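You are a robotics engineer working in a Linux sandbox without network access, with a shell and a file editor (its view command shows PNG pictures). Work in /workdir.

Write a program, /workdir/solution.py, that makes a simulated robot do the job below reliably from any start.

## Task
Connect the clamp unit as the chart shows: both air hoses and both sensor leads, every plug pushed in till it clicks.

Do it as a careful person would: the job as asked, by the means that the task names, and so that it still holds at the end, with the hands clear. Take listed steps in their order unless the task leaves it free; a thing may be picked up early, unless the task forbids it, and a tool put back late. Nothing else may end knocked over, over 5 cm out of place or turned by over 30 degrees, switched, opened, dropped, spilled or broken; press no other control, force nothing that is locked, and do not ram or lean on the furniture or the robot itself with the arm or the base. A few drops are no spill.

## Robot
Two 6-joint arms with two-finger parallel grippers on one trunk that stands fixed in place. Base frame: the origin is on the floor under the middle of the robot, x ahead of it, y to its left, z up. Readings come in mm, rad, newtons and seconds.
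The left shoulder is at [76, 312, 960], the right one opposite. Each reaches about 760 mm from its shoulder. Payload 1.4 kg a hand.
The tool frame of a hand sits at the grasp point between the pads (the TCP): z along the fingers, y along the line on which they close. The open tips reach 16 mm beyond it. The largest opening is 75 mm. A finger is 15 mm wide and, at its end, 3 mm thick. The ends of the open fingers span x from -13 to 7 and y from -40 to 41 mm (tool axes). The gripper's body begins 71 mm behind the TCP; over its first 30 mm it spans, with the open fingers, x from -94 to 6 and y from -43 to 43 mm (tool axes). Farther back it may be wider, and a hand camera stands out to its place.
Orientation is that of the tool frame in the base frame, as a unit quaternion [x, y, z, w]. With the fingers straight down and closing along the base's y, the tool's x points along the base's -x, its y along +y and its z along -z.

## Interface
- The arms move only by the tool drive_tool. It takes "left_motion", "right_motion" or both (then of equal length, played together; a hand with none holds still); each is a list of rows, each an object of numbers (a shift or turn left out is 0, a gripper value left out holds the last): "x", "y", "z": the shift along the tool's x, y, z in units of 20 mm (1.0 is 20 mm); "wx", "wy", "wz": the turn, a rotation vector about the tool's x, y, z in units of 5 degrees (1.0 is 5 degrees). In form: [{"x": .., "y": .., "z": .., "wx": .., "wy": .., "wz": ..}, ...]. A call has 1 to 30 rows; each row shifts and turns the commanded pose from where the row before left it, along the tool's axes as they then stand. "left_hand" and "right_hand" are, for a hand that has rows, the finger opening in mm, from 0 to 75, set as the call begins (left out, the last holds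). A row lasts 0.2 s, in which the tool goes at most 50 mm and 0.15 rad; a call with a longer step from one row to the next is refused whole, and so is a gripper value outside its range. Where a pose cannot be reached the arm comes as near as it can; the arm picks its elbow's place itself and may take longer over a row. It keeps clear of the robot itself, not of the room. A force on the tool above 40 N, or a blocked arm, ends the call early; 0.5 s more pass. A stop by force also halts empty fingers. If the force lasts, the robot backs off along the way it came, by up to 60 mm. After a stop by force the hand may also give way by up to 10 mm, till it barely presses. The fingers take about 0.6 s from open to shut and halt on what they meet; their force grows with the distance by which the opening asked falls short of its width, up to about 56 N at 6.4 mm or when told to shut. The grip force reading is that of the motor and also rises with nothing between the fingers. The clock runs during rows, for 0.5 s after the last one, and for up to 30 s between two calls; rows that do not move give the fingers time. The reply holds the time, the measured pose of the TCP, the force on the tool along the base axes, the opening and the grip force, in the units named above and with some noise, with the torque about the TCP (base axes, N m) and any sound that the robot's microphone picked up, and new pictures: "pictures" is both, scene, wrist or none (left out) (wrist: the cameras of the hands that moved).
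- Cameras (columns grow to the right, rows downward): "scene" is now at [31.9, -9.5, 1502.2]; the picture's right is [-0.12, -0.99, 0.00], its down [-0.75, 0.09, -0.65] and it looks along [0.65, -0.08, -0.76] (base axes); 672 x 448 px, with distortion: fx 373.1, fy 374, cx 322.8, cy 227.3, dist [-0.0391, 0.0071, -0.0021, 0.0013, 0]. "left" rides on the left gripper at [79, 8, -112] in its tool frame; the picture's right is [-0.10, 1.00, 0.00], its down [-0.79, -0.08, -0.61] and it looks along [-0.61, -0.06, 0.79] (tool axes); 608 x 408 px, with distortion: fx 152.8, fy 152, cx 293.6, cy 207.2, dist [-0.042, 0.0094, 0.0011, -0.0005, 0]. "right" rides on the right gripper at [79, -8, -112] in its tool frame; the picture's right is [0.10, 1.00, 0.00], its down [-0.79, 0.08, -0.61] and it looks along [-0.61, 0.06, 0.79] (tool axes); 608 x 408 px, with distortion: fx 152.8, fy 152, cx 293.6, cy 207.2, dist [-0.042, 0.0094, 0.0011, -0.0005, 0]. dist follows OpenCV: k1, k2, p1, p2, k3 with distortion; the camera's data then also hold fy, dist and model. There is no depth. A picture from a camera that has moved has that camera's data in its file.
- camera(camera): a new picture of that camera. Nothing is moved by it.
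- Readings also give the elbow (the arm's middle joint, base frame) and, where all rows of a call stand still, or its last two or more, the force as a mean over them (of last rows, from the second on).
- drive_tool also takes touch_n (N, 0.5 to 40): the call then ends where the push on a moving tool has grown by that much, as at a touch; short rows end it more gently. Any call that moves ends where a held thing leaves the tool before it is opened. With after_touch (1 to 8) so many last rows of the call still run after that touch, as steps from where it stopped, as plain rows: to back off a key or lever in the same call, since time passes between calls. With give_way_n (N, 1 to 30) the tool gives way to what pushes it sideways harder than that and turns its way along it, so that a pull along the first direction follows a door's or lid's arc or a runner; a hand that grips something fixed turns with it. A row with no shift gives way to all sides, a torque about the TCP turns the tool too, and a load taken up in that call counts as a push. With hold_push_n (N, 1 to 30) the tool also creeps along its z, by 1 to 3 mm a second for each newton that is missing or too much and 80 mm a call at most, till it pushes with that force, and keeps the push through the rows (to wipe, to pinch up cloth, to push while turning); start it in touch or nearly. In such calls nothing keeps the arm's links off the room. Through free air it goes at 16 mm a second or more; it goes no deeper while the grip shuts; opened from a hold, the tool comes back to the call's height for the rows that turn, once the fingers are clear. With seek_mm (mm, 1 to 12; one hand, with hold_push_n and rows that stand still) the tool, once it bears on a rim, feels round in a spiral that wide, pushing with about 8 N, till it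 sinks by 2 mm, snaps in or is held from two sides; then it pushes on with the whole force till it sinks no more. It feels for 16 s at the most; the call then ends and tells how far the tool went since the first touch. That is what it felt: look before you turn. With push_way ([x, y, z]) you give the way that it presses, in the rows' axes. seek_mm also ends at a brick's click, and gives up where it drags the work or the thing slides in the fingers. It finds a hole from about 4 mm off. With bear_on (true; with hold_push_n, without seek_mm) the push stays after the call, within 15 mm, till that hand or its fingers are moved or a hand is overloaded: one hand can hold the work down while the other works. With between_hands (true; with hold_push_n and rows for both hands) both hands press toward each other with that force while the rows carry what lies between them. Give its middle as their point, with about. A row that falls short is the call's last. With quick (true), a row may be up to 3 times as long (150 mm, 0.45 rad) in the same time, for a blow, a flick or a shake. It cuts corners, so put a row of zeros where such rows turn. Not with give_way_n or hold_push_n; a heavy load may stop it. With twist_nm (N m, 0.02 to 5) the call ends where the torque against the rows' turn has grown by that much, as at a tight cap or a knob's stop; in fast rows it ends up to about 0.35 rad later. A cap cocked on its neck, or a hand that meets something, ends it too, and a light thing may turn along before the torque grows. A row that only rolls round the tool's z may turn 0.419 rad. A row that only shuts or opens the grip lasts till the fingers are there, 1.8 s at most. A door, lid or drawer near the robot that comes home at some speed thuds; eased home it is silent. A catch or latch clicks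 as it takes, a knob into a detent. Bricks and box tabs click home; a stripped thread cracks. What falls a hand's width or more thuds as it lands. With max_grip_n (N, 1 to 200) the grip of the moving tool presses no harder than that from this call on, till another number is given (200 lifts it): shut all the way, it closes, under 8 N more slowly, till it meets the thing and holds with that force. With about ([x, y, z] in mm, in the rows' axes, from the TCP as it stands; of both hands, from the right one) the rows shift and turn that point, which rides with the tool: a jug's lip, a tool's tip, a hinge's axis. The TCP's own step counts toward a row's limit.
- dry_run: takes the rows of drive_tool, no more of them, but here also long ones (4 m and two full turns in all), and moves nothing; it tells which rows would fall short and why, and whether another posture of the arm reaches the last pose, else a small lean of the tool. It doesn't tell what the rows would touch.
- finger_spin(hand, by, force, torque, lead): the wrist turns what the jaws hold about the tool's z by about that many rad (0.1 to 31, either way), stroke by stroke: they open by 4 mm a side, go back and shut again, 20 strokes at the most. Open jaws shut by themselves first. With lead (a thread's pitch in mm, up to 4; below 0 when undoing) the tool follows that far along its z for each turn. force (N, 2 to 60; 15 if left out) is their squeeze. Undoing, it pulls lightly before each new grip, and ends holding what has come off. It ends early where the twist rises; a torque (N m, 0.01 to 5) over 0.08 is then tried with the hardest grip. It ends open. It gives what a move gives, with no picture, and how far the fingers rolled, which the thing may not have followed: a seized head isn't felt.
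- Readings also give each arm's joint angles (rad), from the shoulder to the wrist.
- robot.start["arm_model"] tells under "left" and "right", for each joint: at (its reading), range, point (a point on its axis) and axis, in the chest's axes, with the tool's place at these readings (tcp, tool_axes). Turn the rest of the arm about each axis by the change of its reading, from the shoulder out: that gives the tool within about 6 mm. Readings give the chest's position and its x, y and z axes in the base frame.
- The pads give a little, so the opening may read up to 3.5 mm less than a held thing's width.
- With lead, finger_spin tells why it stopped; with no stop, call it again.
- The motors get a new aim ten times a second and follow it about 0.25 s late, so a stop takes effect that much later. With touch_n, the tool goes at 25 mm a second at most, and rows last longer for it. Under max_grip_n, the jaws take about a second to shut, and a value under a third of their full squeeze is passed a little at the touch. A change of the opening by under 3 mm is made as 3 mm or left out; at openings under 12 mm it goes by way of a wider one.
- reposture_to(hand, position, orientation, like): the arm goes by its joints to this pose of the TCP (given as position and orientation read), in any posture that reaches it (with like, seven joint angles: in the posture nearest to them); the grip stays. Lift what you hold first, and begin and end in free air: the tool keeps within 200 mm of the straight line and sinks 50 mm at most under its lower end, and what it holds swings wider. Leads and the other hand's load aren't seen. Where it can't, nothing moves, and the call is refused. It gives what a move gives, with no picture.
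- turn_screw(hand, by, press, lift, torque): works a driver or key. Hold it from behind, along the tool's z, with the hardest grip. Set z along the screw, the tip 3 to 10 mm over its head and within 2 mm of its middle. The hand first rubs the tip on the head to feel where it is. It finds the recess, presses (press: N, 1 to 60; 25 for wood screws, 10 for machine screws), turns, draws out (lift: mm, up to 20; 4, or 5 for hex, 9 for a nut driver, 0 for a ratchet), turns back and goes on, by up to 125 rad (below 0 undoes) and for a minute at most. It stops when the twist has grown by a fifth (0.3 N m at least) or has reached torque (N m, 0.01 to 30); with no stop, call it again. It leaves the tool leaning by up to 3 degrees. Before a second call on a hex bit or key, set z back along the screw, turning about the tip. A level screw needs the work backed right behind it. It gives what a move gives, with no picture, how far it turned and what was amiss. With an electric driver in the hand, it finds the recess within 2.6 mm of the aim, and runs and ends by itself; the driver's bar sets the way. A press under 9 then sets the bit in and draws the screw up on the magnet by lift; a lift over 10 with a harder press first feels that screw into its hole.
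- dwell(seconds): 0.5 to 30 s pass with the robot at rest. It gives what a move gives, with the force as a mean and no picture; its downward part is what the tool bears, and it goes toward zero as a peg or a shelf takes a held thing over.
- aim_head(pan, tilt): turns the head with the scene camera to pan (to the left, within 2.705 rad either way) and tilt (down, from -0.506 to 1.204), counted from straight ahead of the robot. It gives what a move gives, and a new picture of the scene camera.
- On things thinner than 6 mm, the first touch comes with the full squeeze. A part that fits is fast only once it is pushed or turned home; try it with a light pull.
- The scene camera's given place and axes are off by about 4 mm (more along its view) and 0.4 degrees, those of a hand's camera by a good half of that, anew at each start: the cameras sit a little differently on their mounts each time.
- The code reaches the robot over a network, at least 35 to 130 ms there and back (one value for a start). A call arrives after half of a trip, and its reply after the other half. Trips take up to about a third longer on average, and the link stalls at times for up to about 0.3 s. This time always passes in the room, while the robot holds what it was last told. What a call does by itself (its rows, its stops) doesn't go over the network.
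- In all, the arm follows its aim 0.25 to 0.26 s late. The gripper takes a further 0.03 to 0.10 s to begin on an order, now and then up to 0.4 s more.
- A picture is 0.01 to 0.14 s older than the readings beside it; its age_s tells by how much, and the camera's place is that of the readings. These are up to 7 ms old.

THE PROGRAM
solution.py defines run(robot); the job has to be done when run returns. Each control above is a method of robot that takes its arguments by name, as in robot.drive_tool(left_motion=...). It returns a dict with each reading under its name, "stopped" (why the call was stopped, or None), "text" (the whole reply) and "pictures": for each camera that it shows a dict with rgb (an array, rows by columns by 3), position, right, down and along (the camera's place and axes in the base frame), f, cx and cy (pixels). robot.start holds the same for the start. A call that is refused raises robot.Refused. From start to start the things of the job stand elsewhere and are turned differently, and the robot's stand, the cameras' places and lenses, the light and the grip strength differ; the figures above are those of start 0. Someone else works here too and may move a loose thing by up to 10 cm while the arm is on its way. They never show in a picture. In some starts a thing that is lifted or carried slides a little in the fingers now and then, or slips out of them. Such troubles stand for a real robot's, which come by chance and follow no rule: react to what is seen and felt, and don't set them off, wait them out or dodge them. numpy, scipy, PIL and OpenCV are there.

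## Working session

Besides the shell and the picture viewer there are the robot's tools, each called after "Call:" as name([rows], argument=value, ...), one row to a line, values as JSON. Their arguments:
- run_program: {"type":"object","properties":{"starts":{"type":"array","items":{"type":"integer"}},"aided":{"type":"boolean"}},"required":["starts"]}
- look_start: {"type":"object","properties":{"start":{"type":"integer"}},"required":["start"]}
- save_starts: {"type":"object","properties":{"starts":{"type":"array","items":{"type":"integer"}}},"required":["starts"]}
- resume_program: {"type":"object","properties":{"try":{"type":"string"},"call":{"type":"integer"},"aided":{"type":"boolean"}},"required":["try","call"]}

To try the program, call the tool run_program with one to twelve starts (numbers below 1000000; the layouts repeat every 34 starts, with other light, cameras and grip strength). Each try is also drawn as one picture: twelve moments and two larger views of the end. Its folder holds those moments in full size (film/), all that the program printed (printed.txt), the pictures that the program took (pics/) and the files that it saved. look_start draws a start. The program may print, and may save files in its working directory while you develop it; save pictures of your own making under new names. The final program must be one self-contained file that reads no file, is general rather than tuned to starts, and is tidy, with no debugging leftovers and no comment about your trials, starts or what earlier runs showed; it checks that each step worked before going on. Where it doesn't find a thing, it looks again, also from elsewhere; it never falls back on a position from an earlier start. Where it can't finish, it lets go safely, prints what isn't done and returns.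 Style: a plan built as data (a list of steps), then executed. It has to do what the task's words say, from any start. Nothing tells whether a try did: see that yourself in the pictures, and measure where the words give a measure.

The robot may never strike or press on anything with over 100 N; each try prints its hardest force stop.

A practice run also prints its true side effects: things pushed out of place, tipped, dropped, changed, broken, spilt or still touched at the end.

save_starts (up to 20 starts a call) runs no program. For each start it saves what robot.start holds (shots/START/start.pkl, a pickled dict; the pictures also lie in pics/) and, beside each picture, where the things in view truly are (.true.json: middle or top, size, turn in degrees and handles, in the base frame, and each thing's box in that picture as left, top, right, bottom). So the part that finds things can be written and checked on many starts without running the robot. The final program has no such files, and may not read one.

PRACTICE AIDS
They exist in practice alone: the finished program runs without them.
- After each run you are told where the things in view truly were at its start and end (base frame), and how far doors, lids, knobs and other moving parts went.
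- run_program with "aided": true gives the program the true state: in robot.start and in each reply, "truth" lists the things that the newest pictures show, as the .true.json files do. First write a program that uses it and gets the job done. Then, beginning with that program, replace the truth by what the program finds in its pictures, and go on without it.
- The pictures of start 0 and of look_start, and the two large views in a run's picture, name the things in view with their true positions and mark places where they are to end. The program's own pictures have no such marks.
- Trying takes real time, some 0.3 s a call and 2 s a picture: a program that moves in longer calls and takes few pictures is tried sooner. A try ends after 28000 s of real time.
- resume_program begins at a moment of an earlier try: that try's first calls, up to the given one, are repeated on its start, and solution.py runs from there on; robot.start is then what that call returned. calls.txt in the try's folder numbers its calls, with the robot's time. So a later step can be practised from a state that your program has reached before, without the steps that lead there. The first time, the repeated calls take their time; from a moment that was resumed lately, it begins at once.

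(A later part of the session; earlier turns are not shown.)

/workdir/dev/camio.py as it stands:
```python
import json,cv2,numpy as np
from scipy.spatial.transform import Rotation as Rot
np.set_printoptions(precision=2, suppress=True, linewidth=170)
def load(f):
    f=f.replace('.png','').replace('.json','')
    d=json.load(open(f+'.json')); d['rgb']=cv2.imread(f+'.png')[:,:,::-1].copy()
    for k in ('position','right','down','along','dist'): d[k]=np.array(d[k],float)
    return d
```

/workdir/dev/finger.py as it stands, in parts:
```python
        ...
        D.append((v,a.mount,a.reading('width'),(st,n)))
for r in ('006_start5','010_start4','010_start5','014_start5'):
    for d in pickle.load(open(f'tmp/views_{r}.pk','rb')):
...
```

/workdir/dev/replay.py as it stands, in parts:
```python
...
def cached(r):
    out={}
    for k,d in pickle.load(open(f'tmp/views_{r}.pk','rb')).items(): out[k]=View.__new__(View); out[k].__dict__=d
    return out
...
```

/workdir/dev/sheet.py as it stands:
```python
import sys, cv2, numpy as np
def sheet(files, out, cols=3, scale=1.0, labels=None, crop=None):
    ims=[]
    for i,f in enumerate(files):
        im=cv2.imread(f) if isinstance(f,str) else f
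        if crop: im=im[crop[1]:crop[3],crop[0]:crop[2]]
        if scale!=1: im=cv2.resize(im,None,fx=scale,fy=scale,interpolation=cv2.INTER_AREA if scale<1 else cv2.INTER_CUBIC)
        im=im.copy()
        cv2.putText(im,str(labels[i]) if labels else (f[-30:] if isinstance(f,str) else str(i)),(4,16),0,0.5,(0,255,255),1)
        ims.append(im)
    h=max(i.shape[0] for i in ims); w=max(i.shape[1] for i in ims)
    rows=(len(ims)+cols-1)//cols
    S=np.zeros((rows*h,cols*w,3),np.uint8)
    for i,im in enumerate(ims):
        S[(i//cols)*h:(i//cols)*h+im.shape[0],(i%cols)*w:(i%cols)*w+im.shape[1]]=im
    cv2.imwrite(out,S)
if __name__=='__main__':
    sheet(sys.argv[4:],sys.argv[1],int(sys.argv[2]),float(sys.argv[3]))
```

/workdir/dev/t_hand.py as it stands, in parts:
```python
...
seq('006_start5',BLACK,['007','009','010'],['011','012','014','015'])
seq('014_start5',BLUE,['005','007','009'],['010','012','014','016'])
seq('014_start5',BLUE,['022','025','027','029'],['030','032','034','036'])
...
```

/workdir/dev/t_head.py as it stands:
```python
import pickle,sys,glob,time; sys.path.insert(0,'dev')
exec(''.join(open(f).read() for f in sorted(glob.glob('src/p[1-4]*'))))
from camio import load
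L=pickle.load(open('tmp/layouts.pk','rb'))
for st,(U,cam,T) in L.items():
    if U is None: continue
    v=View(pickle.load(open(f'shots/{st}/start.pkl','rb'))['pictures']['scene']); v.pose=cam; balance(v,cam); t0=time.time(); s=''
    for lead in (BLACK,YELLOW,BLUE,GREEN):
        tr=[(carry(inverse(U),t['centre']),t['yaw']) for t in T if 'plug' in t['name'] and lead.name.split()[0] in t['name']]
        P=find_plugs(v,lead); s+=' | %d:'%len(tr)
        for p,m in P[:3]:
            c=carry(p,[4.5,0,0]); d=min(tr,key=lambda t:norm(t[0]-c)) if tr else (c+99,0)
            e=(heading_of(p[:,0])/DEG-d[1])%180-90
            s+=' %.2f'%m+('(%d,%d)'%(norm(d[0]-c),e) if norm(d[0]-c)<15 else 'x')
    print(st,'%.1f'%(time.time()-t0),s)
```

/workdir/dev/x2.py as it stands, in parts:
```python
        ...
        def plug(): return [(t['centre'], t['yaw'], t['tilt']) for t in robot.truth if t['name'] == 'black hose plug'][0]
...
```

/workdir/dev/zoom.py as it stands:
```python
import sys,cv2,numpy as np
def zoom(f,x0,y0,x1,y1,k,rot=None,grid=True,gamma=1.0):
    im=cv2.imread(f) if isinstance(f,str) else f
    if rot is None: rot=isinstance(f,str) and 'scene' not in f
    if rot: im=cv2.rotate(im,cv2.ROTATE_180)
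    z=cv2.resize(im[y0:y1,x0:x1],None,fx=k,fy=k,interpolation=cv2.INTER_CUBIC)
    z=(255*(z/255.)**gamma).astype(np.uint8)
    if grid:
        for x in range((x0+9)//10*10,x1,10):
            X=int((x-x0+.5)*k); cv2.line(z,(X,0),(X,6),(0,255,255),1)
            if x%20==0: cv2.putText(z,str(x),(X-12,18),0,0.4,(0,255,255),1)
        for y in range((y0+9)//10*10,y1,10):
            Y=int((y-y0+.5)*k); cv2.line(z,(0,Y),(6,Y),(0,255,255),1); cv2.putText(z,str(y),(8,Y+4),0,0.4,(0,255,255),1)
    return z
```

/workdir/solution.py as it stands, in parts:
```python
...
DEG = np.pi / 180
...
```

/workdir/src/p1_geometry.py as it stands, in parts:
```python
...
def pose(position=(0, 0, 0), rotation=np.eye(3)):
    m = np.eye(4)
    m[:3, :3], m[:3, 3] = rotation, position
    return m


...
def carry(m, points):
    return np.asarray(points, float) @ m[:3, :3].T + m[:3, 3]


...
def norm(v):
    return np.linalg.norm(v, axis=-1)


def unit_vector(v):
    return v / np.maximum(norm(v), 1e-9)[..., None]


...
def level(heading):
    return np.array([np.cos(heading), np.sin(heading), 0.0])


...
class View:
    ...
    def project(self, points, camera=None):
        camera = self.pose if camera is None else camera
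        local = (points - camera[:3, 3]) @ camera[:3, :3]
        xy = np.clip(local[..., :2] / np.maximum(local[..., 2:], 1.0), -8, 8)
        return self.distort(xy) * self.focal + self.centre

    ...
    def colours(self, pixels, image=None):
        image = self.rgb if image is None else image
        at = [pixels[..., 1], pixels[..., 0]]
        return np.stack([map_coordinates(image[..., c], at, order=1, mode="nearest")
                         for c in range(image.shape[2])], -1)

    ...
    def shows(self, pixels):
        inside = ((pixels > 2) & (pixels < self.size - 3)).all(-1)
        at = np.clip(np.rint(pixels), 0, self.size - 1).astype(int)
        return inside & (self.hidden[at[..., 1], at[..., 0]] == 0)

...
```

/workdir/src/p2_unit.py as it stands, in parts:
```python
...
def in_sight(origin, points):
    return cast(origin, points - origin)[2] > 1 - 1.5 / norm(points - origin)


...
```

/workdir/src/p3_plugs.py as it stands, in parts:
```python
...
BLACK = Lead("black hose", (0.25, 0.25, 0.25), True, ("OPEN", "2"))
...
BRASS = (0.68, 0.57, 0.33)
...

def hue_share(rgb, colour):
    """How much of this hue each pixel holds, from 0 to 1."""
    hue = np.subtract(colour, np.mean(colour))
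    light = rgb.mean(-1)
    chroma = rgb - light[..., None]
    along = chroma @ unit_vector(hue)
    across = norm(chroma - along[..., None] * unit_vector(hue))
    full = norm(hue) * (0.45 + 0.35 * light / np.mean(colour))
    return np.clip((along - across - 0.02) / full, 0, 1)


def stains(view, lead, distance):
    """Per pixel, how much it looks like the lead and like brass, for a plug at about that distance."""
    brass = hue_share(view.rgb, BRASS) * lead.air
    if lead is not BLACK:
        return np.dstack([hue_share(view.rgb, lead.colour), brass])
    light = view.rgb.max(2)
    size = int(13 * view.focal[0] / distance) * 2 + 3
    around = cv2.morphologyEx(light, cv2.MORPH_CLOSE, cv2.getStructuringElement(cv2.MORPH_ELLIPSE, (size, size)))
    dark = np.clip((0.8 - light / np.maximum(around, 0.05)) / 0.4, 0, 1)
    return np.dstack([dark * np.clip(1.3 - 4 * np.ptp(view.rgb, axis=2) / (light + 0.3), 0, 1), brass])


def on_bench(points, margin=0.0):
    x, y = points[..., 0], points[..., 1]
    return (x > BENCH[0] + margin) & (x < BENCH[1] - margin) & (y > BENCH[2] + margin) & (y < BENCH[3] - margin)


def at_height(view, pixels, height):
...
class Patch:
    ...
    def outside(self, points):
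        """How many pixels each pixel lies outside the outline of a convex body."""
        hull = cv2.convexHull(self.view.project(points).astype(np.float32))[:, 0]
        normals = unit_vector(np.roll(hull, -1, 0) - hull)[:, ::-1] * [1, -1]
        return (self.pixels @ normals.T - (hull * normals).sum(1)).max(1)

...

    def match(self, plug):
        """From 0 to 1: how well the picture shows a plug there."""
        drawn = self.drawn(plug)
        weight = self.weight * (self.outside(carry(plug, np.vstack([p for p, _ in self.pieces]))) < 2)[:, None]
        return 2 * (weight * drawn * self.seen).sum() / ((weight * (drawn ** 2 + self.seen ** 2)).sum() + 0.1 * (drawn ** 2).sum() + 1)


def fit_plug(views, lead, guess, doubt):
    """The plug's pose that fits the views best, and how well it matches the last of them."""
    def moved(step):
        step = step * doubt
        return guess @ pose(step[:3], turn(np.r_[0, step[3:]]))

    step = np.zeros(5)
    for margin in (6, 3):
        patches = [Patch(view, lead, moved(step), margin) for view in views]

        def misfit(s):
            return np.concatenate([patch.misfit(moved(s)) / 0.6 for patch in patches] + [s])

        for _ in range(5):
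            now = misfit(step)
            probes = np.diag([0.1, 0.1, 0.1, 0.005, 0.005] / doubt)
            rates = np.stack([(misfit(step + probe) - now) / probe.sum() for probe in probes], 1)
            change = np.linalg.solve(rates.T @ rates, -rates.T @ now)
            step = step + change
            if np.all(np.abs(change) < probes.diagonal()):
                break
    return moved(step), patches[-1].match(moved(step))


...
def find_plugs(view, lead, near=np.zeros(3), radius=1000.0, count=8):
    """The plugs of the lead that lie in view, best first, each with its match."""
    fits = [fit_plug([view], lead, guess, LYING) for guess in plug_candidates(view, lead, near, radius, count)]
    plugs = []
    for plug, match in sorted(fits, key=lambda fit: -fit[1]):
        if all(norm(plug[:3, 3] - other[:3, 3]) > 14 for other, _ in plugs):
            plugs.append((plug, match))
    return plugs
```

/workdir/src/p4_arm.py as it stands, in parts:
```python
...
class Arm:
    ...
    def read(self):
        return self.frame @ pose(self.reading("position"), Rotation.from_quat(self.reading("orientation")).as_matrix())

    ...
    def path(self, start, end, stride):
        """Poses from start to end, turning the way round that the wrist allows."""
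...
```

View /workdir/tmp/a.png

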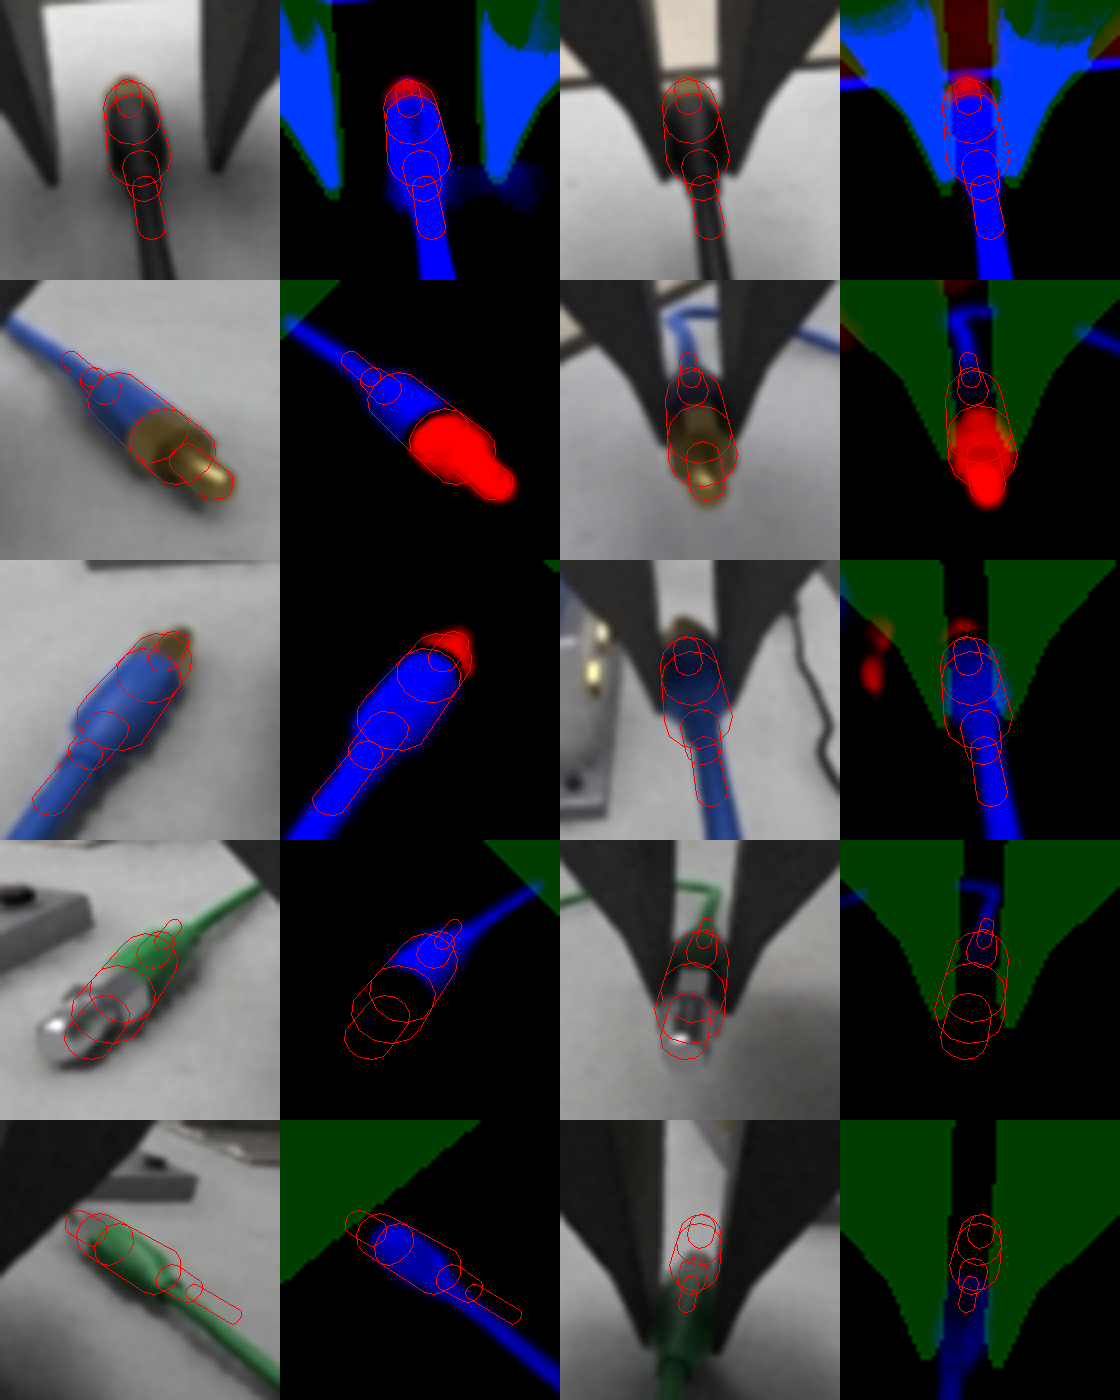

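```bash
cd /workdir && export OMP_NUM_THREADS=1 OPENBLAS_NUM_THREADS=1 && cat > tmp/f.py <<'E'
import sys; sys.path.insert(0,'dev')
from replay import *
from sheet import sheet
ims=[]
def hs(rgb,colour,a,b,n):
    hue = np.subtract(colour, np.mean(colour)); light = rgb.mean(-1); chroma = rgb - light[..., None]
    along = chroma @ unit_vector(hue); across = norm(chroma - along[..., None] * unit_vector(hue))
    return np.clip((along - 0.7*across - n) / (norm(hue)*(a+b*light/np.mean(colour))), 0, 1)
for run,k,lead in (('014_start5','029',BLUE),('014_start5','032',BLUE),('014_start5','063',GREEN),('014_start5','066',GREEN),('014_start5','043',GREEN),('010_start4','042',YELLOW)):
    v=cached(run)[k]; c=v.project(carry(v.hand,[0,0,9.])).astype(int); r=28
    s=np.s_[c[1]-r:c[1]+r,c[0]-r:c[0]+r]; rgb=v.rgb[s]; print(k,v.rgb[c[1],c[0]],v.rgb[c[1]+6,c[0]],v.rgb[c[1]-5,c[0]],v.rgb[c[1],c[0]+20],v.rgb[c[1]-20,c[0]+14])
    a=(np.clip(rgb/1.2,0,1)**0.6*255)[...,::-1]; b=np.dstack([hs(rgb,lead.colour,0.05,0.6,0.008)*255,v.hidden[s]*60,hs(rgb,BRASS,0.05,0.8,0.008)*255])
    ims+=[cv2.rotate(cv2.resize(x.astype(np.uint8),None,fx=5,fy=5,interpolation=cv2.INTER_CUBIC),cv2.ROTATE_180) for x in (a,b)]
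sheet(ims,'tmp/a.png',4,labels=['']*len(ims))
E
python3 tmp/f.py
```

```text
029 [0.05 0.16 0.37] [0.11 0.18 0.36] [0.06 0.18 0.41] [0.23 0.23 0.24] [0.41 0.41 0.43]
032 [0.06 0.16 0.37] [0.12 0.17 0.31] [0.13 0.23 0.47] [0.55 0.54 0.55] [0.96 0.96 0.95]
063 [0.23 0.32 0.24] [0.35 0.46 0.37] [0.11 0.23 0.14] [0.17 0.17 0.17] [0.38 0.38 0.38]
066 [0.2  0.28 0.22] [0.31 0.39 0.33] [0.11 0.24 0.14] [0.77 0.77 0.77] [0.39 0.39 0.39]
043 [0.4  0.43 0.46] [0.17 0.26 0.19] [0.37 0.39 0.43] [0.16 0.17 0.16] [0.42 0.42 0.43]
042 [0.13 0.13 0.12] [0.15 0.14 0.14] [0.41 0.39 0.41] [0.21 0.21 0.2 ] [0.75 0.75 0.75]
```

View /workdir/tmp/a.png

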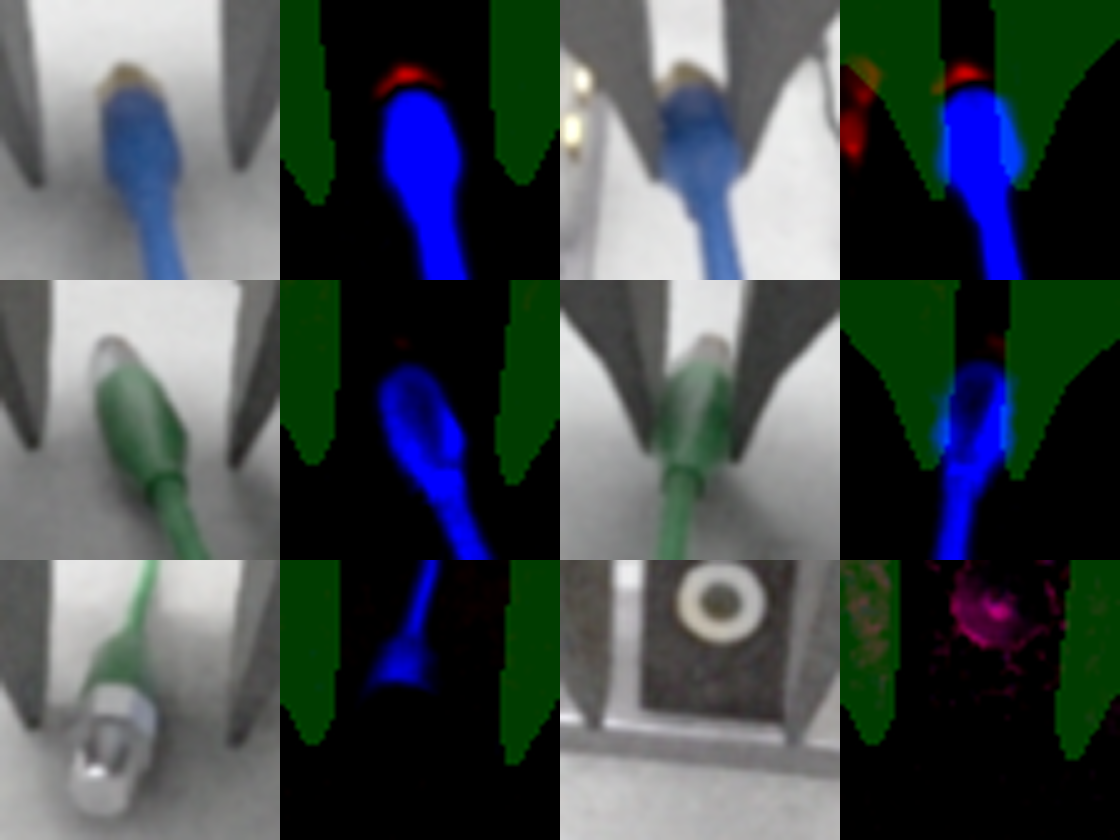

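```bash
cd /workdir && export OMP_NUM_THREADS=1 OPENBLAS_NUM_THREADS=1 && python3 - <<'E'
s=open('/workdir/src/p3_plugs.py').read()
a=s.index("def hue_share"); b=s.index("def on_bench")
s=s[:a]+'''def hue_share(rgb, colour):
    """How much of this colour's hue each pixel holds."""
    hue = np.subtract(colour, np.mean(colour))
    chroma = rgb - rgb.mean(-1, keepdims=True)
    along = chroma @ unit_vector(hue)
    return ((along - 0.7 * norm(chroma - along[..., None] * unit_vector(hue)) - 0.005) / norm(hue)).astype(np.float32)


def stains(view, lead, distance):
    """Per pixel, from 0 to 1, how much it looks like the lead and like brass, for a plug about that far off."""
    def disc(radius):
        size = int(radius * view.focal[0] / distance) * 2 + 3
        return cv2.getStructuringElement(cv2.MORPH_ELLIPSE, (size, size))

    def stain(colour, least):
        share = hue_share(view.rgb, colour)
        peak = cv2.GaussianBlur(cv2.dilate(share, disc(3)), (0, 0), 1)
        return np.clip(share / np.maximum(0.75 * peak, least), 0, 1)

    brass = stain(BRASS, 0.3) * lead.air
    if lead is not BLACK:
        return np.dstack([stain(lead.colour, np.clip(distance / 1200, 0.22, 0.5)), brass])
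    light = view.rgb.max(2)
    dark = np.clip((0.8 - light / np.maximum(cv2.morphologyEx(light, cv2.MORPH_CLOSE, disc(13)), 0.05)) / 0.4, 0, 1)
    return np.dstack([dark * np.clip(1.3 - 4 * np.ptp(view.rgb, axis=2) / (light + 0.3), 0, 1), brass])


'''+s[b:]
a=s.index("    def match("); b=s.index("def fit_plug")
s=s[:a]+'''    def match(self, plug):
        """From 0 to 1: how well the picture shows a plug there."""
        drawn = self.drawn(plug)
        weight = self.weight * (self.outside(carry(plug, np.vstack([p for p, _ in self.pieces]))) < 2)[:, None]
        shared, due = (weight * drawn * self.seen).sum(0), (weight * drawn ** 2).sum(0)
        shape = 2 * shared[0] / (due[0] + (weight * self.seen ** 2).sum(0)[0] + 0.05 * (drawn[:, 0] ** 2).sum() + 1)
        return shape * min(1.0, (shared[1] + 2) / (0.4 * due[1] + 2))


def has_cable(view, lead, plug):
    """Whether the lead's colour goes on behind the plug, as far as the view can tell."""
    image = view.stains(lead, norm(plug[:3, 3] - view.pose[:3, 3]))
    arc = np.array([level(angle) for angle in np.arange(-45, 46, 3) * DEG])
    for length in (20, 35):
        points = carry(plug, (-24, 0, -3) - length * arc)
        pixels = view.project(points)
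        if view.shows(pixels).all() and in_sight(view.pose[:3, 3], points).all() and view.colours(pixels, image)[:, 0].max() < 0.3:
            return False
    return True


'''+s[b:]
s=s.replace("""        if all(norm(plug[:3, 3] - other[:3, 3]) > 14 for other, _ in plugs):""","""        if has_cable(view, lead, plug) and all(norm(plug[:3, 3] - other[:3, 3]) > 14 for other, _ in plugs):""")
open('/workdir/src/p3_plugs.py','w').write(s)
E
python3 dev/t_head.py; python3 dev/t_hand.py
```

```text
0 4.5  | 2: 0.93(1,0) 0.93(3,0) 0.00x | 2: 0.95(5,0) 0.86x 0.85x | 2: 0.94(3,0) 0.94(4,0) 0.24x | 2: 0.95(5,0)
3 3.7  | 2: 0.92(1,1) 0.00x 0.00x | 2: 0.92(0,0) 0.91(3,0) 0.72x | 2: 0.91(3,0) 0.91(2,0) 0.25x | 2: 0.94(2,0) 0.93(0,3)
4 3.9  | 2: 0.92(9,0) 0.92(9,0) 0.00x | 2: 0.94(9,0) 0.93(11,0) 0.77x | 2: 0.93(10,1) 0.92(10,1) 0.25x | 2: 0.95(10,0) 0.95(9,2)
5 4.6  | 2: 0.94(5,0) 0.92(5,0) 0.00x | 2: 0.95(6,-1) 0.95(5,-1) | 2: 0.94(7,0) 0.93(6,0) 0.22x | 2: 0.96(7,1) 0.96(8,0)
6 4.0  | 2: 0.93(6,-1) 0.92(6,0) 0.00x | 2: 0.93(4,-2) | 2: 0.93(6,0) 0.92(6,0) 0.25x | 2: 0.95(6,1)
7 4.2  | 2: 0.93(9,0) 0.92(4,1) 0.00x | 2: 0.96(3,0) 0.95(3,0) | 2: 0.93(9,0) 0.21x 0.21x | 2: 0.95(3,0) 0.95(2,0)
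8 4.2  | 2: 0.94(8,-1) 0.93(9,1) 0.00x | 2: 0.95(7,0) 0.95(7,-1) | 2: 0.94(9,0) 0.93(9,0) 0.20x | 2: 0.95(9,4)
10 2.9  | 2: 0.93(2,0) 0.91(4,1) 0.19x | 2: 0.94(6,0) 0.94(4,-1) 0.73x | 2: | 2: 0.95(6,1) 0.94(5,0)
11 3.4  | 2: 0.91(5,1) 0.91(6,0) 0.16x | 2: 0.92(7,0) | 2: 0.92(10,-11) 0.91(6,0) | 2: 0.94(5,1)
12 3.5  | 2: 0.93(1,0) 0.88(5,0) 0.15x | 2: 0.95(5,0) 0.94(5,-2) 0.78x | 2: 0.93(4,0) 0.27x | 2: 0.95(6,0)
13 2.1  | 2: 0.92(5,1) 0.92(2,0) 0.00x | 2: 0.94(3,-1) 0.93(3,-2) | 2: 0.94(4,-6) 0.93(3,0) 0.74x | 2: 0.94(1,0)
14 2.9  | 2: 0.94(6,0) 0.93(4,1) 0.00x | 2: 0.95(3,0) 0.95(3,-1) 0.87x | 2: 0.94(6,0) 0.94(5,0) 0.78x | 2: 0.96(4,1) 0.96(4,0)
15 2.8  | 2: 0.92(8,0) 0.91(2,0) 0.00x | 2: 0.94(3,-1) | 2: 0.94(6,0) 0.93(7,0) 0.19x | 2: 0.95(1,0) 0.95(1,1)
16 1.8  | 2: 0.93(0,0) 0.91(1,1) 0.00x | 2: 0.93(2,0) 0.91(2,-2) | 2: 0.92(2,0) 0.92(2,0) 0.21x | 2: 0.95(2,1) 0.94(2,1)
18 2.2  | 2: 0.94(5,0) 0.93(5,0) 0.00x | 2: 0.95(6,0) 0.95(5,0) 0.84x | 2: 0.94(5,0) 0.17x 0.16x | 2: 0.95(7,1)
21 3.3  | 2: 0.94(4,0) 0.93(4,1) 0.00x | 2: 0.95(2,-1) 0.95(3,0) 0.75x | 2: 0.94(5,0) 0.94(5,0) 0.19x | 2: 0.95(3,1)
23 3.7  | 2: 0.94(14,-1) 0.92x 0.00x | 2: 0.95x 0.94x | 2: 0.94x 0.93x 0.22x | 2: 0.95x 0.90x
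25 4.3  | 2: 0.94(7,0) 0.92(6,0) 0.00x | 2: 0.95(6,-1) 0.95(5,-1) 0.74x | 2: 0.93(7,0) 0.17x 0.17x | 2: 0.95(7,0) 0.95(8,0)
27 4.2  | 2: 0.94(5,-1) 0.93(2,1) 0.16x | 2: 0.95(4,-1) 0.94(2,-2) 0.74x | 2: 0.94(4,0) 0.94(4,0) 0.20x | 2:
28 4.0  | 2: 0.93(5,0) 0.92(7,2) 0.80x | 2: 0.95(9,-2) 0.90(10,-3) 0.70x | 2: 0.93(7,0) 0.93(6,0) 0.81x | 2: 0.95(10,1) 0.95(10,1)
29 4.5  | 2: 0.94(9,0) 0.93(8,0) 0.00x | 2: 0.95(6,-1) 0.94(6,-1) 0.82x | 2: 0.94(10,0) 0.94(10,0) 0.63x | 2: 0.95(6,0) 0.95(5,3)
30 4.9  | 2: 0.94(6,0) 0.93(5,1) 0.00x | 2: 0.95(4,3) 0.91(5,-1) 0.86x | 2: 0.94(6,2) 0.94(7,0) 0.15x | 2: 0.95(5,0)
33 4.2  | 2: 0.93(5,0) 0.93(6,0) 0.00x | 2: 0.95(5,0) 0.94(5,-1) 0.76x | 2: 0.94(8,0) 0.94(8,0) 0.55x | 2: 0.95(5,1) 0.95(5,0)
006_start5 black hose
007 False 1.3 [-101.62  455.53    6.88    0.35   84.08] ['0.95', '0.76', '0.02'] hand [-100.04  443.57   76.53] in hand [22.01  2.83 67.12]
009 False 1.8 [-101.37  455.64    6.79   -0.61   83.96] ['0.95', '0.02', '0.01'] hand [-102.81  444.38   36.41] in hand [ 3.72 -0.56 31.49]
010 False 2.5 [-101.19  453.99    7.39   -2.27   84.31] ['0.95', '0.02'] hand [-103.27  444.32   17.1 ] in hand [-4.13 -1.24 13.17]
  held 011 [-2.36 -0.14  0.03 -2.52  0.69] 0.93
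  held 012 [ 1.39 -0.23  0.1  -1.27  0.25] 0.96
  held 014 [ 1.62 -0.13  0.09  2.7   0.41] 0.91
  held 015 [ -0.8   -0.64   0.13 -18.93   1.57] 0.74
014_start5 blue hose
005 True 0.8 [  -3.85  484.49    6.9     3.03 -145.62] ['0.96', '0.96'] hand [ -7.36 484.08  87.72] in hand [36.28 -0.93 72.3 ]
007 True 0.7 [  -3.57  484.23    6.88    1.46 -145.41] ['0.95', '0.95', '0.01'] hand [-11.48 481.98  37.82] in hand [ 7.41 -2.7  31.02]
009 True 0.8 [  -2.92  485.12    7.69    2.97 -145.11] ['0.94', '0.75', '0.73', '0.01'] hand [-10.08 481.95  17.42] in hand [-2.22 -1.51 12.21]
  held 010 [ 1.06 -0.04  0.52 -1.63 -0.08] 0.73
  held 012 [ 1.04  0.01  0.56 -1.71 -0.17] 0.65
  held 014 [-0.07  0.1  -0.24 -3.58 -0.09] 0.70
  held 016 [ 0.93  0.06  0.43 -0.85 -0.06] 0.86
014_start5 blue hose
022 False 0.7 [-41.58 427.41   7.23   1.93 -87.99] ['0.96', '0.96'] hand [-38.05 421.69 113.37] in hand [44.27  4.64 96.6 ]
025 False 0.9 [-40.14 425.58   7.42   0.6  -89.11] ['0.96', '0.96'] hand [-39.09 430.47  84.77] in hand [32.35 -2.26 70.41]
027 True 1.0 [-37.58 428.22   7.15   1.89 -89.34] ['0.96', '0.96'] hand [-36.1  432.6   37.53] in hand [10.51 -2.16 28.8 ]
029 True 1.0 [-37.77 427.65   6.18   1.95 -89.44] ['0.95', '0.95'] hand [-37.24 433.    15.02] in hand [-0.46 -0.63 10.32]
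  held 030 [-0.02 -0.05  0.13 -0.38  0.29] 0.95
  held 032 [ 0.1   0.    0.09 -0.69  0.66] 0.95
  held 034 [ 1.28  0.05  0.6   6.6  -0.06] 0.83
  held 036 [  0.59  -0.2   -0.88 -15.4    0.55] 0.94
014_start5 green lead
039 True 0.7 [  79.24 -442.94    7.19    0.46 -172.97] ['0.96', '0.96', '0.78'] hand [  75.68 -451.03   82.29] in hand [31.41  8.4  68.27]
040 True 0.7 [  80.74 -443.82    7.02   -1.08 -170.51] ['0.95', '0.95', '0.67'] hand [  68.85 -449.82   37.11] in hand [ 2.69  4.92 32.42]
043 True 0.8 [  83.7  -440.11    6.71    0.26 -173.54] ['0.94', '0.78', '0.77'] hand [  73.75 -445.61   16.25] in hand [-4.77  4.53 13.29]
  held 044 [-0.95  0.13  0.77 -1.54  0.1 ] 0.73
  held 045 [-1.36  0.19  0.96 -2.04  0.16] 0.68
  held 048 [-2.07  0.28  1.21 -3.11  0.32] 0.63
  held 050 [ 0.09  0.16  0.05 -0.25 -0.04] 0.84
014_start5 green lead
056 False 0.8 [ -45.88 -431.08    7.4     1.47   94.62] ['0.97', '0.97', '0.66'] hand [ -43.99 -423.54  110.7 ] in hand [41.1  -2.25 95.06]
059 True 0.5 [ -44.84 -426.29    7.48   -0.38   93.68] ['0.97', '0.97'] hand [ -43.85 -434.17   89.02] in hand [33.23  4.48 74.76]
061 False 0.6 [ -44.85 -426.88    7.52   -0.13   93.9 ] ['0.97', '0.97'] hand [ -46.03 -433.96   41.04] in hand [10.09  0.1  32.77]
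063 True 0.5 [ -44.86 -422.83    6.25    1.08   93.42] ['0.96', '0.96', '0.85', '0.83'] hand [ -47.06 -432.68   16.98] in hand [-3.57 -0.21 14.29]
  held 064 [ 0.65 -0.02  0.16  0.54 -0.23] 0.93
  held 066 [ 0.4   0.04  0.27 -0.46 -0.25] 0.94
  held 068 [-0.94 -0.03 -0.61  1.16 -0.03] 0.94
```

```bash
cd /workdir && export OMP_NUM_THREADS=1 OPENBLAS_NUM_THREADS=1 && sed -i 's/image)\[:, 0\].max() < 0.3:/image)[:, 0].max() < 0.12:/' src/p3_plugs.py && python3 - <<'E'
import pickle,glob,collections
C=collections.Counter()
import re
for f in glob.glob('/workdir/runs/*/log.pkl'):
    for n,k,rep in pickle.load(open(f,'rb')):
        for l in rep.get('text','').split('\n'):
            if not any(l.startswith(p) for p in ('left_', 'right_', 'chest', 'head', 'time_s')): C[re.sub(r'[-\d.]+','#',l)[:300]+' // '+re.sub(r'[-\d.]+','#',str(rep.get('stopped')))[:80]]+=1
for k,v in C.items(): print(v,k)
E
cat runs/013_start5/dbg.txt | cut -c1-220
```

```text
   place [-0.7  0.   0.4  0.   0.1 -0.1] [-0.1   0.25 -0.2   0.7  -0.6  -0.6 ]
   place [ 0.5  0.2 -0.2  0.   0.   0. ] [-0.08  0.12 -0.18  0.91 -0.65 -0.68]
  step 40.0 [-1.6  0.7 -0.1  0.1  0.1  0.1] [-2.4, 0.9, 0.7] [0.03, -0.04, 0.04] [] 
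  step 41.4 [-0.4  0.9 -0.3 -0.1  0.5 -0.2] [-1.5, 0.8, 0.4] [-0.01, 0.01, -0.01] [] 
push 4 [-3.08, -0.01, 2.46] 43.0 [ 0.   0.7  0.1 -0.2  0.3 -0.3] [-3.7, 0.3, 3.8] [0.0, -0.18, 0.08] [] ([438.0, 195.0, 790.0], -90.0, 90)
push 5 [-0.88, -0.74, -2.21] 44.6 [ 1.   1.1  1.  -0.2 -0.1 -0.2] [-1.7, -0.8, -1.7] [0.03, 0.11, 0.01] [] ([439.0, 195.0, 790.0], -89.0, 90)
push 6 [-3.43, 0.58, -3.26] 46.5 [ 2.1 -0.5  1.5 -0.2 -0.4 -0.3] [-3.4, 0.6, -2.8] [-0.03, 0.15, 0.06] [] ([439.0, 195.0, 790.0], -89.0, 91)
push 7 [-6.91, 0.97, -3.9] 48.1 [ 3.   0.3  1.6  0.1 -0.5 -0.1] [-6.4, 1.3, -3.2] [-0.03, 0.2, -0.03] [] ([439.0, 195.0, 790.0], -89.0, 91)
push 8 [-9.45, 0.09, -1.23] 49.6 [ 4.9  1.4  1.2  0.1 -0.5  0.1] [-9.1, -0.4, -0.7] [0.06, 0.1, -0.04] [] ([441.0, 195.0, 790.0], -89.0, 91)
push 9 [-8.53, -0.56, -1.8] 51.0 [ 4.8  1.5  1.4  0.2 -0.3  0.2] [-7.7, -0.9, -2.2] [-0.01, 0.08, 0.0] [] ([441.0, 195.0, 790.0], -90.0, 90)
push 10 [-8.89, 0.14, -0.67] 52.5 [ 5.   1.3  1.4 -0.  -0.3 -0. ] [-8.4, 0.7, -0.8] [-0.01, 0.04, 0.0] [] ([441.0, 195.0, 790.0], -90.0, 90)
push 13 [-11.12, 0.05, -2.57] 54.3 [ 8.7  1.3  1.7 -0.2 -0.5  0.2] [-11.5, -0.4, -2.5] [0.01, 0.1, 0.01] [] ([444.0, 195.0, 790.0], -89.0, 90)
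push 16 [-14.53, 1.18, -1.94] 56.1 [ 9.9  1.2  2.2 -0.1 -0.6  0.2] [-15.1, 1.6, -1.2] [-0.01, 0.13, 0.02] [] ([444.0, 195.0, 790.0], -90.0, 90)
push 19 [-16.64, -0.79, -3.55] 58.0 [11.   1.7  3.  -0.4 -0.2  0.2] [-13.9, -0.2, -3.0] [-0.03, 0.2, 0.0] [] ([445.0, 195.0, 790.0], -91.0, 90)
push 22 [-19.85, -0.3, -1.66] 59.8 [12.9  1.9  3.3 -0.3 -0.4  0.3] [-20.4, -1.5, -1.7] [-0.01, 0.2, -0.02] [] ([446.0, 195.0, 790.0], -91.0, 90)
push 24 [-18.15, -0.35, -7.78] 61.6 [17.5  1.4  4.3 -0.2 -1.1  0.4] [-17.9, 0.5, -6.6] [-0.02, 0.31, 0.04] ['heard: snap'] ([450.0, 195.0, 790.0], -91.0, 90)
ease 12 [-16.55, 0.58, 2.47] 64.3 [15.2  1.4  2.6  0.1 -0.1  0.3] [-16.9, 1.2, 3.4] [-0.01, -0.04, 0.09] [] ([450.0, 195.0, 790.0], -93.0, 89)
ease 6 [-8.92, -0.97, 2.49] 66.9 [13.3  1.6  1.6  0.2  0.5  0.2] [-9.5, -0.7, 1.2] [-0.04, -0.12, 0.02] [] ([450.0, 195.0, 790.0], -93.0, 89)
ease 2 [-1.56, -1.17, 2.35] 69.0 [11.8  1.2  1.3  0.1  0.5 -0.2] [-1.7, -0.1, 2.0] [-0.01, -0.1, 0.06] [] ([450.0, 195.0, 790.0], -92.0, 89)
ease 0 [-0.86, -0.68, 0.19] 70.4 [11.4  0.3  1.2 -0.2  0.  -0.3] [-1.6, -0.6, -1.2] [0.0, 0.0, 0.07] [] ([449.0, 195.0, 790.0], -91.0, 90)
ease 0 [1.13, -0.04, 1.11] 71.8 [10.8 -1.1  0.9 -0.1  0.  -0.5] [1.0, -0.6, 0.9] [-0.02, -0.04, 0.02] [] ([449.0, 195.0, 790.0], -91.0, 90)
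open 73.5 [12.  -1.7  1.9 -0.2 -0.1 -0.5] [-0.7, 1.3, -0.6] [-0.01, 0.02, -0.01] [] ([449.0, 195.0, 790.0], -91.0, 90)
away 74.7 [ 3.1 -2.8 59.1 -0.3 -0.6 -1. ] [0.0, 0.1, -1.0] [0.01, -0.03, -0.03] [] ([449.0, 195.0, 790.0], -91.0, 90)Traceback (most recent call last):
  File "<stdin>", line 5, in <module>
ValueError: too many values to unpack (expected 3)
```

```bash
cd /workdir && python3 - <<'E'
import sys; sys.path.insert(0,'/workdir/dev')
from zoom import zoom
from sheet import sheet
fs=['runs/014_start5/pics/%s_scene.png'%k for k in ('017','023','035','037','051','057')]
sheet([zoom(f,110,150,550,330,1.6,grid=False) for f in fs],'tmp/b.png',2,labels=[f[-14:] for f in fs])
E
```

```text
(no output)
```

View /workdir/tmp/b.png

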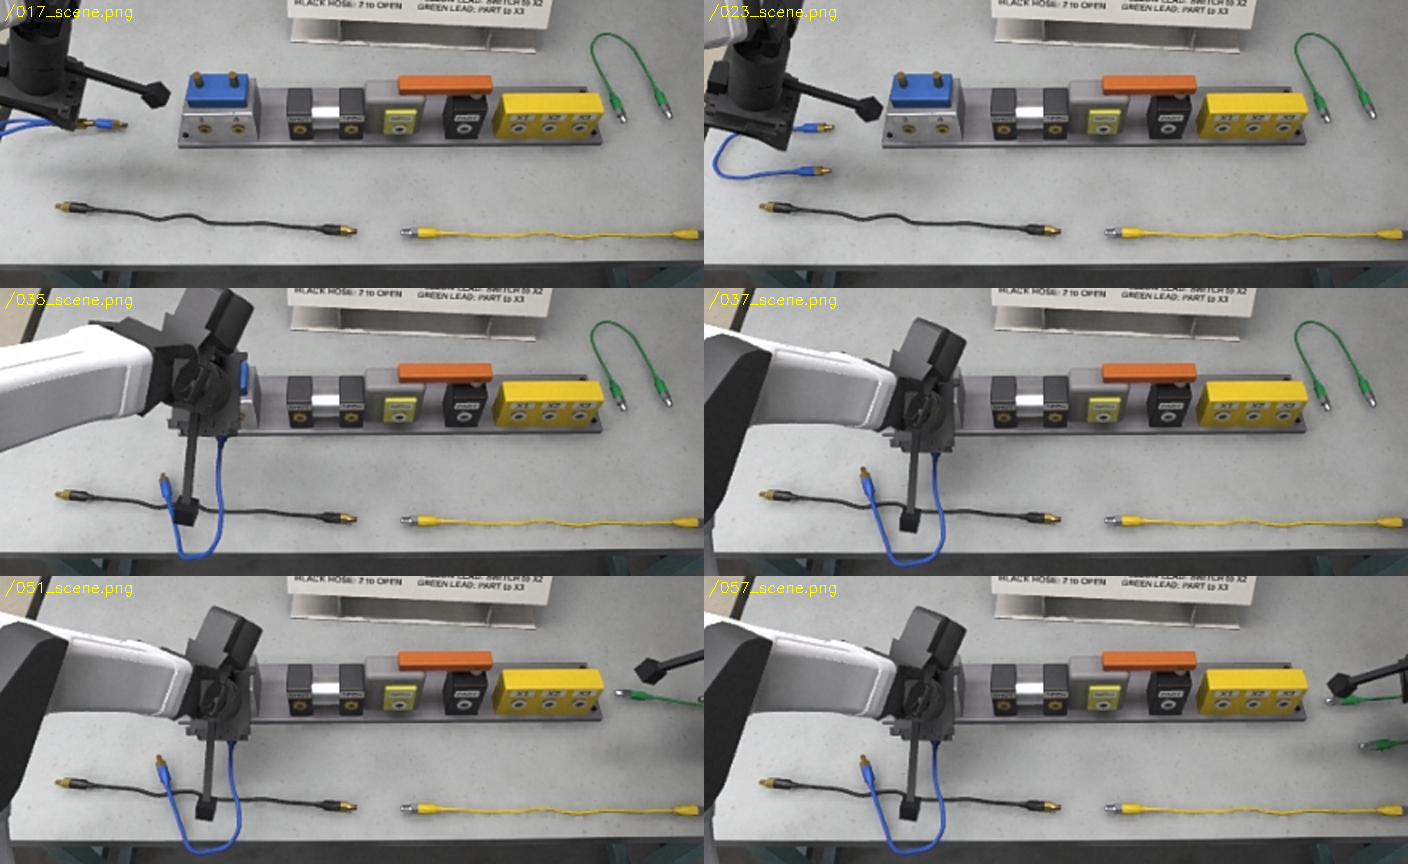

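```bash
cd /workdir && grep -rhoE "[^'\[]*(out of reach|would meet|stopped|fell short)[^']*" runs/*/dbg.txt runs/*/printed.txt runs/*/calls.txt 2>/dev/null | sed -E 's/[-0-9.]+/#/g' | sort | uniq -c | sort -rn | cut -c1-400 | head -20; python3 - <<'E'
import pickle,glob,collections,re
C=collections.Counter()
for f in glob.glob('/workdir/runs/01*/log.pkl'):
    for n,k,rep in pickle.load(open(f,'rb')):
        for l in rep.get('text','').split('\n'):
            if not any(l.startswith(p) for p in ('left_', 'right_', 'chest', 'head', 'time_s')): C[re.sub(r'[-\d.]+','#',l)[:300]+' // '+re.sub(r'[-\d.]+','#',str(rep.get('stopped')))[:80]]+=1
for k,v in C.items(): print(v,k)
E
```

```text
      7 left hand out of reach, approached as far as the arm can: row # (row #: the arm would meet the other arm; short by # mm and # rad)
      6 stopped in row # (left hand): the force on the tool passed its limit at # N (the readings are from after the stop); the commanded pose is now the measured one
      5 "stopped in row # (left hand): the force on the tool changed by as much as was asked; the commanded pose now lies on the row
      4 stopped
      3 "stopped in row # (right hand): the force on the tool changed by as much as was asked; the commanded pose now lies on the row
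      3 "left hand out of reach, approached as far as the arm can: row # (row #: the arm would meet the robot
      2 stopped in row # (left hand): the arm was blocked; the commanded pose is now the measured one
      1 stopped in row # (left hand): the arm was blocked (hand on something outside); the commanded pose is now the measured one
      1 stopped in row # (left hand): it sank and bears again, or is held from two sides; the commanded pose is now the measured one
      1 right hand out of reach, approached as far as the arm can: row # (row #: joint # at its end (# is at the shoulder); short by # mm and # rad)
221 left joints allow a turn about the tool's z of: [#, #] // None
79 right joints allow a turn about the tool's z of: [#, #] // None
3 left joints allow a turn about the tool's z of: [#, #] // stopped in row # (left hand): the force on the tool changed by as much as was as
3 stopped in row # (left hand): the force on the tool changed by as much as was asked; the commanded pose now lies on the row's line, as far along as the tool got // stopped in row # (left hand): the force on the tool changed by as much as was as
16 taken // None
3 right joints allow a turn about the tool's z of: [#, #] // stopped in row # (right hand): the force on the tool changed by as much as was a
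3 stopped in row # (right hand): the force on the tool changed by as much as was asked; the commanded pose now lies on the row's line, as far along as the tool got // stopped in row # (right hand): the force on the tool changed by as much as was a
3 right hand out of reach, approached as far as the arm can: row # (row #: joint # at its end (# is at the shoulder); short by # mm and # rad) // None
1 right joints allow a turn about the tool's z of: [#, #] // stopped in row # (right hand): the force on the tool passed its limit at # N (th
1 stops so far: #, the hardest at # N // stopped in row # (right hand): the force on the tool passed its limit at # N (th
1 stopped in row # (right hand): the force on the tool passed its limit at # N (the readings are from after the stop); the commanded pose is now the measured one // stopped in row # (right hand): the force on the tool passed its limit at # N (th
1 heard: thud, thud, thud // None
1 heard: snap // None
```

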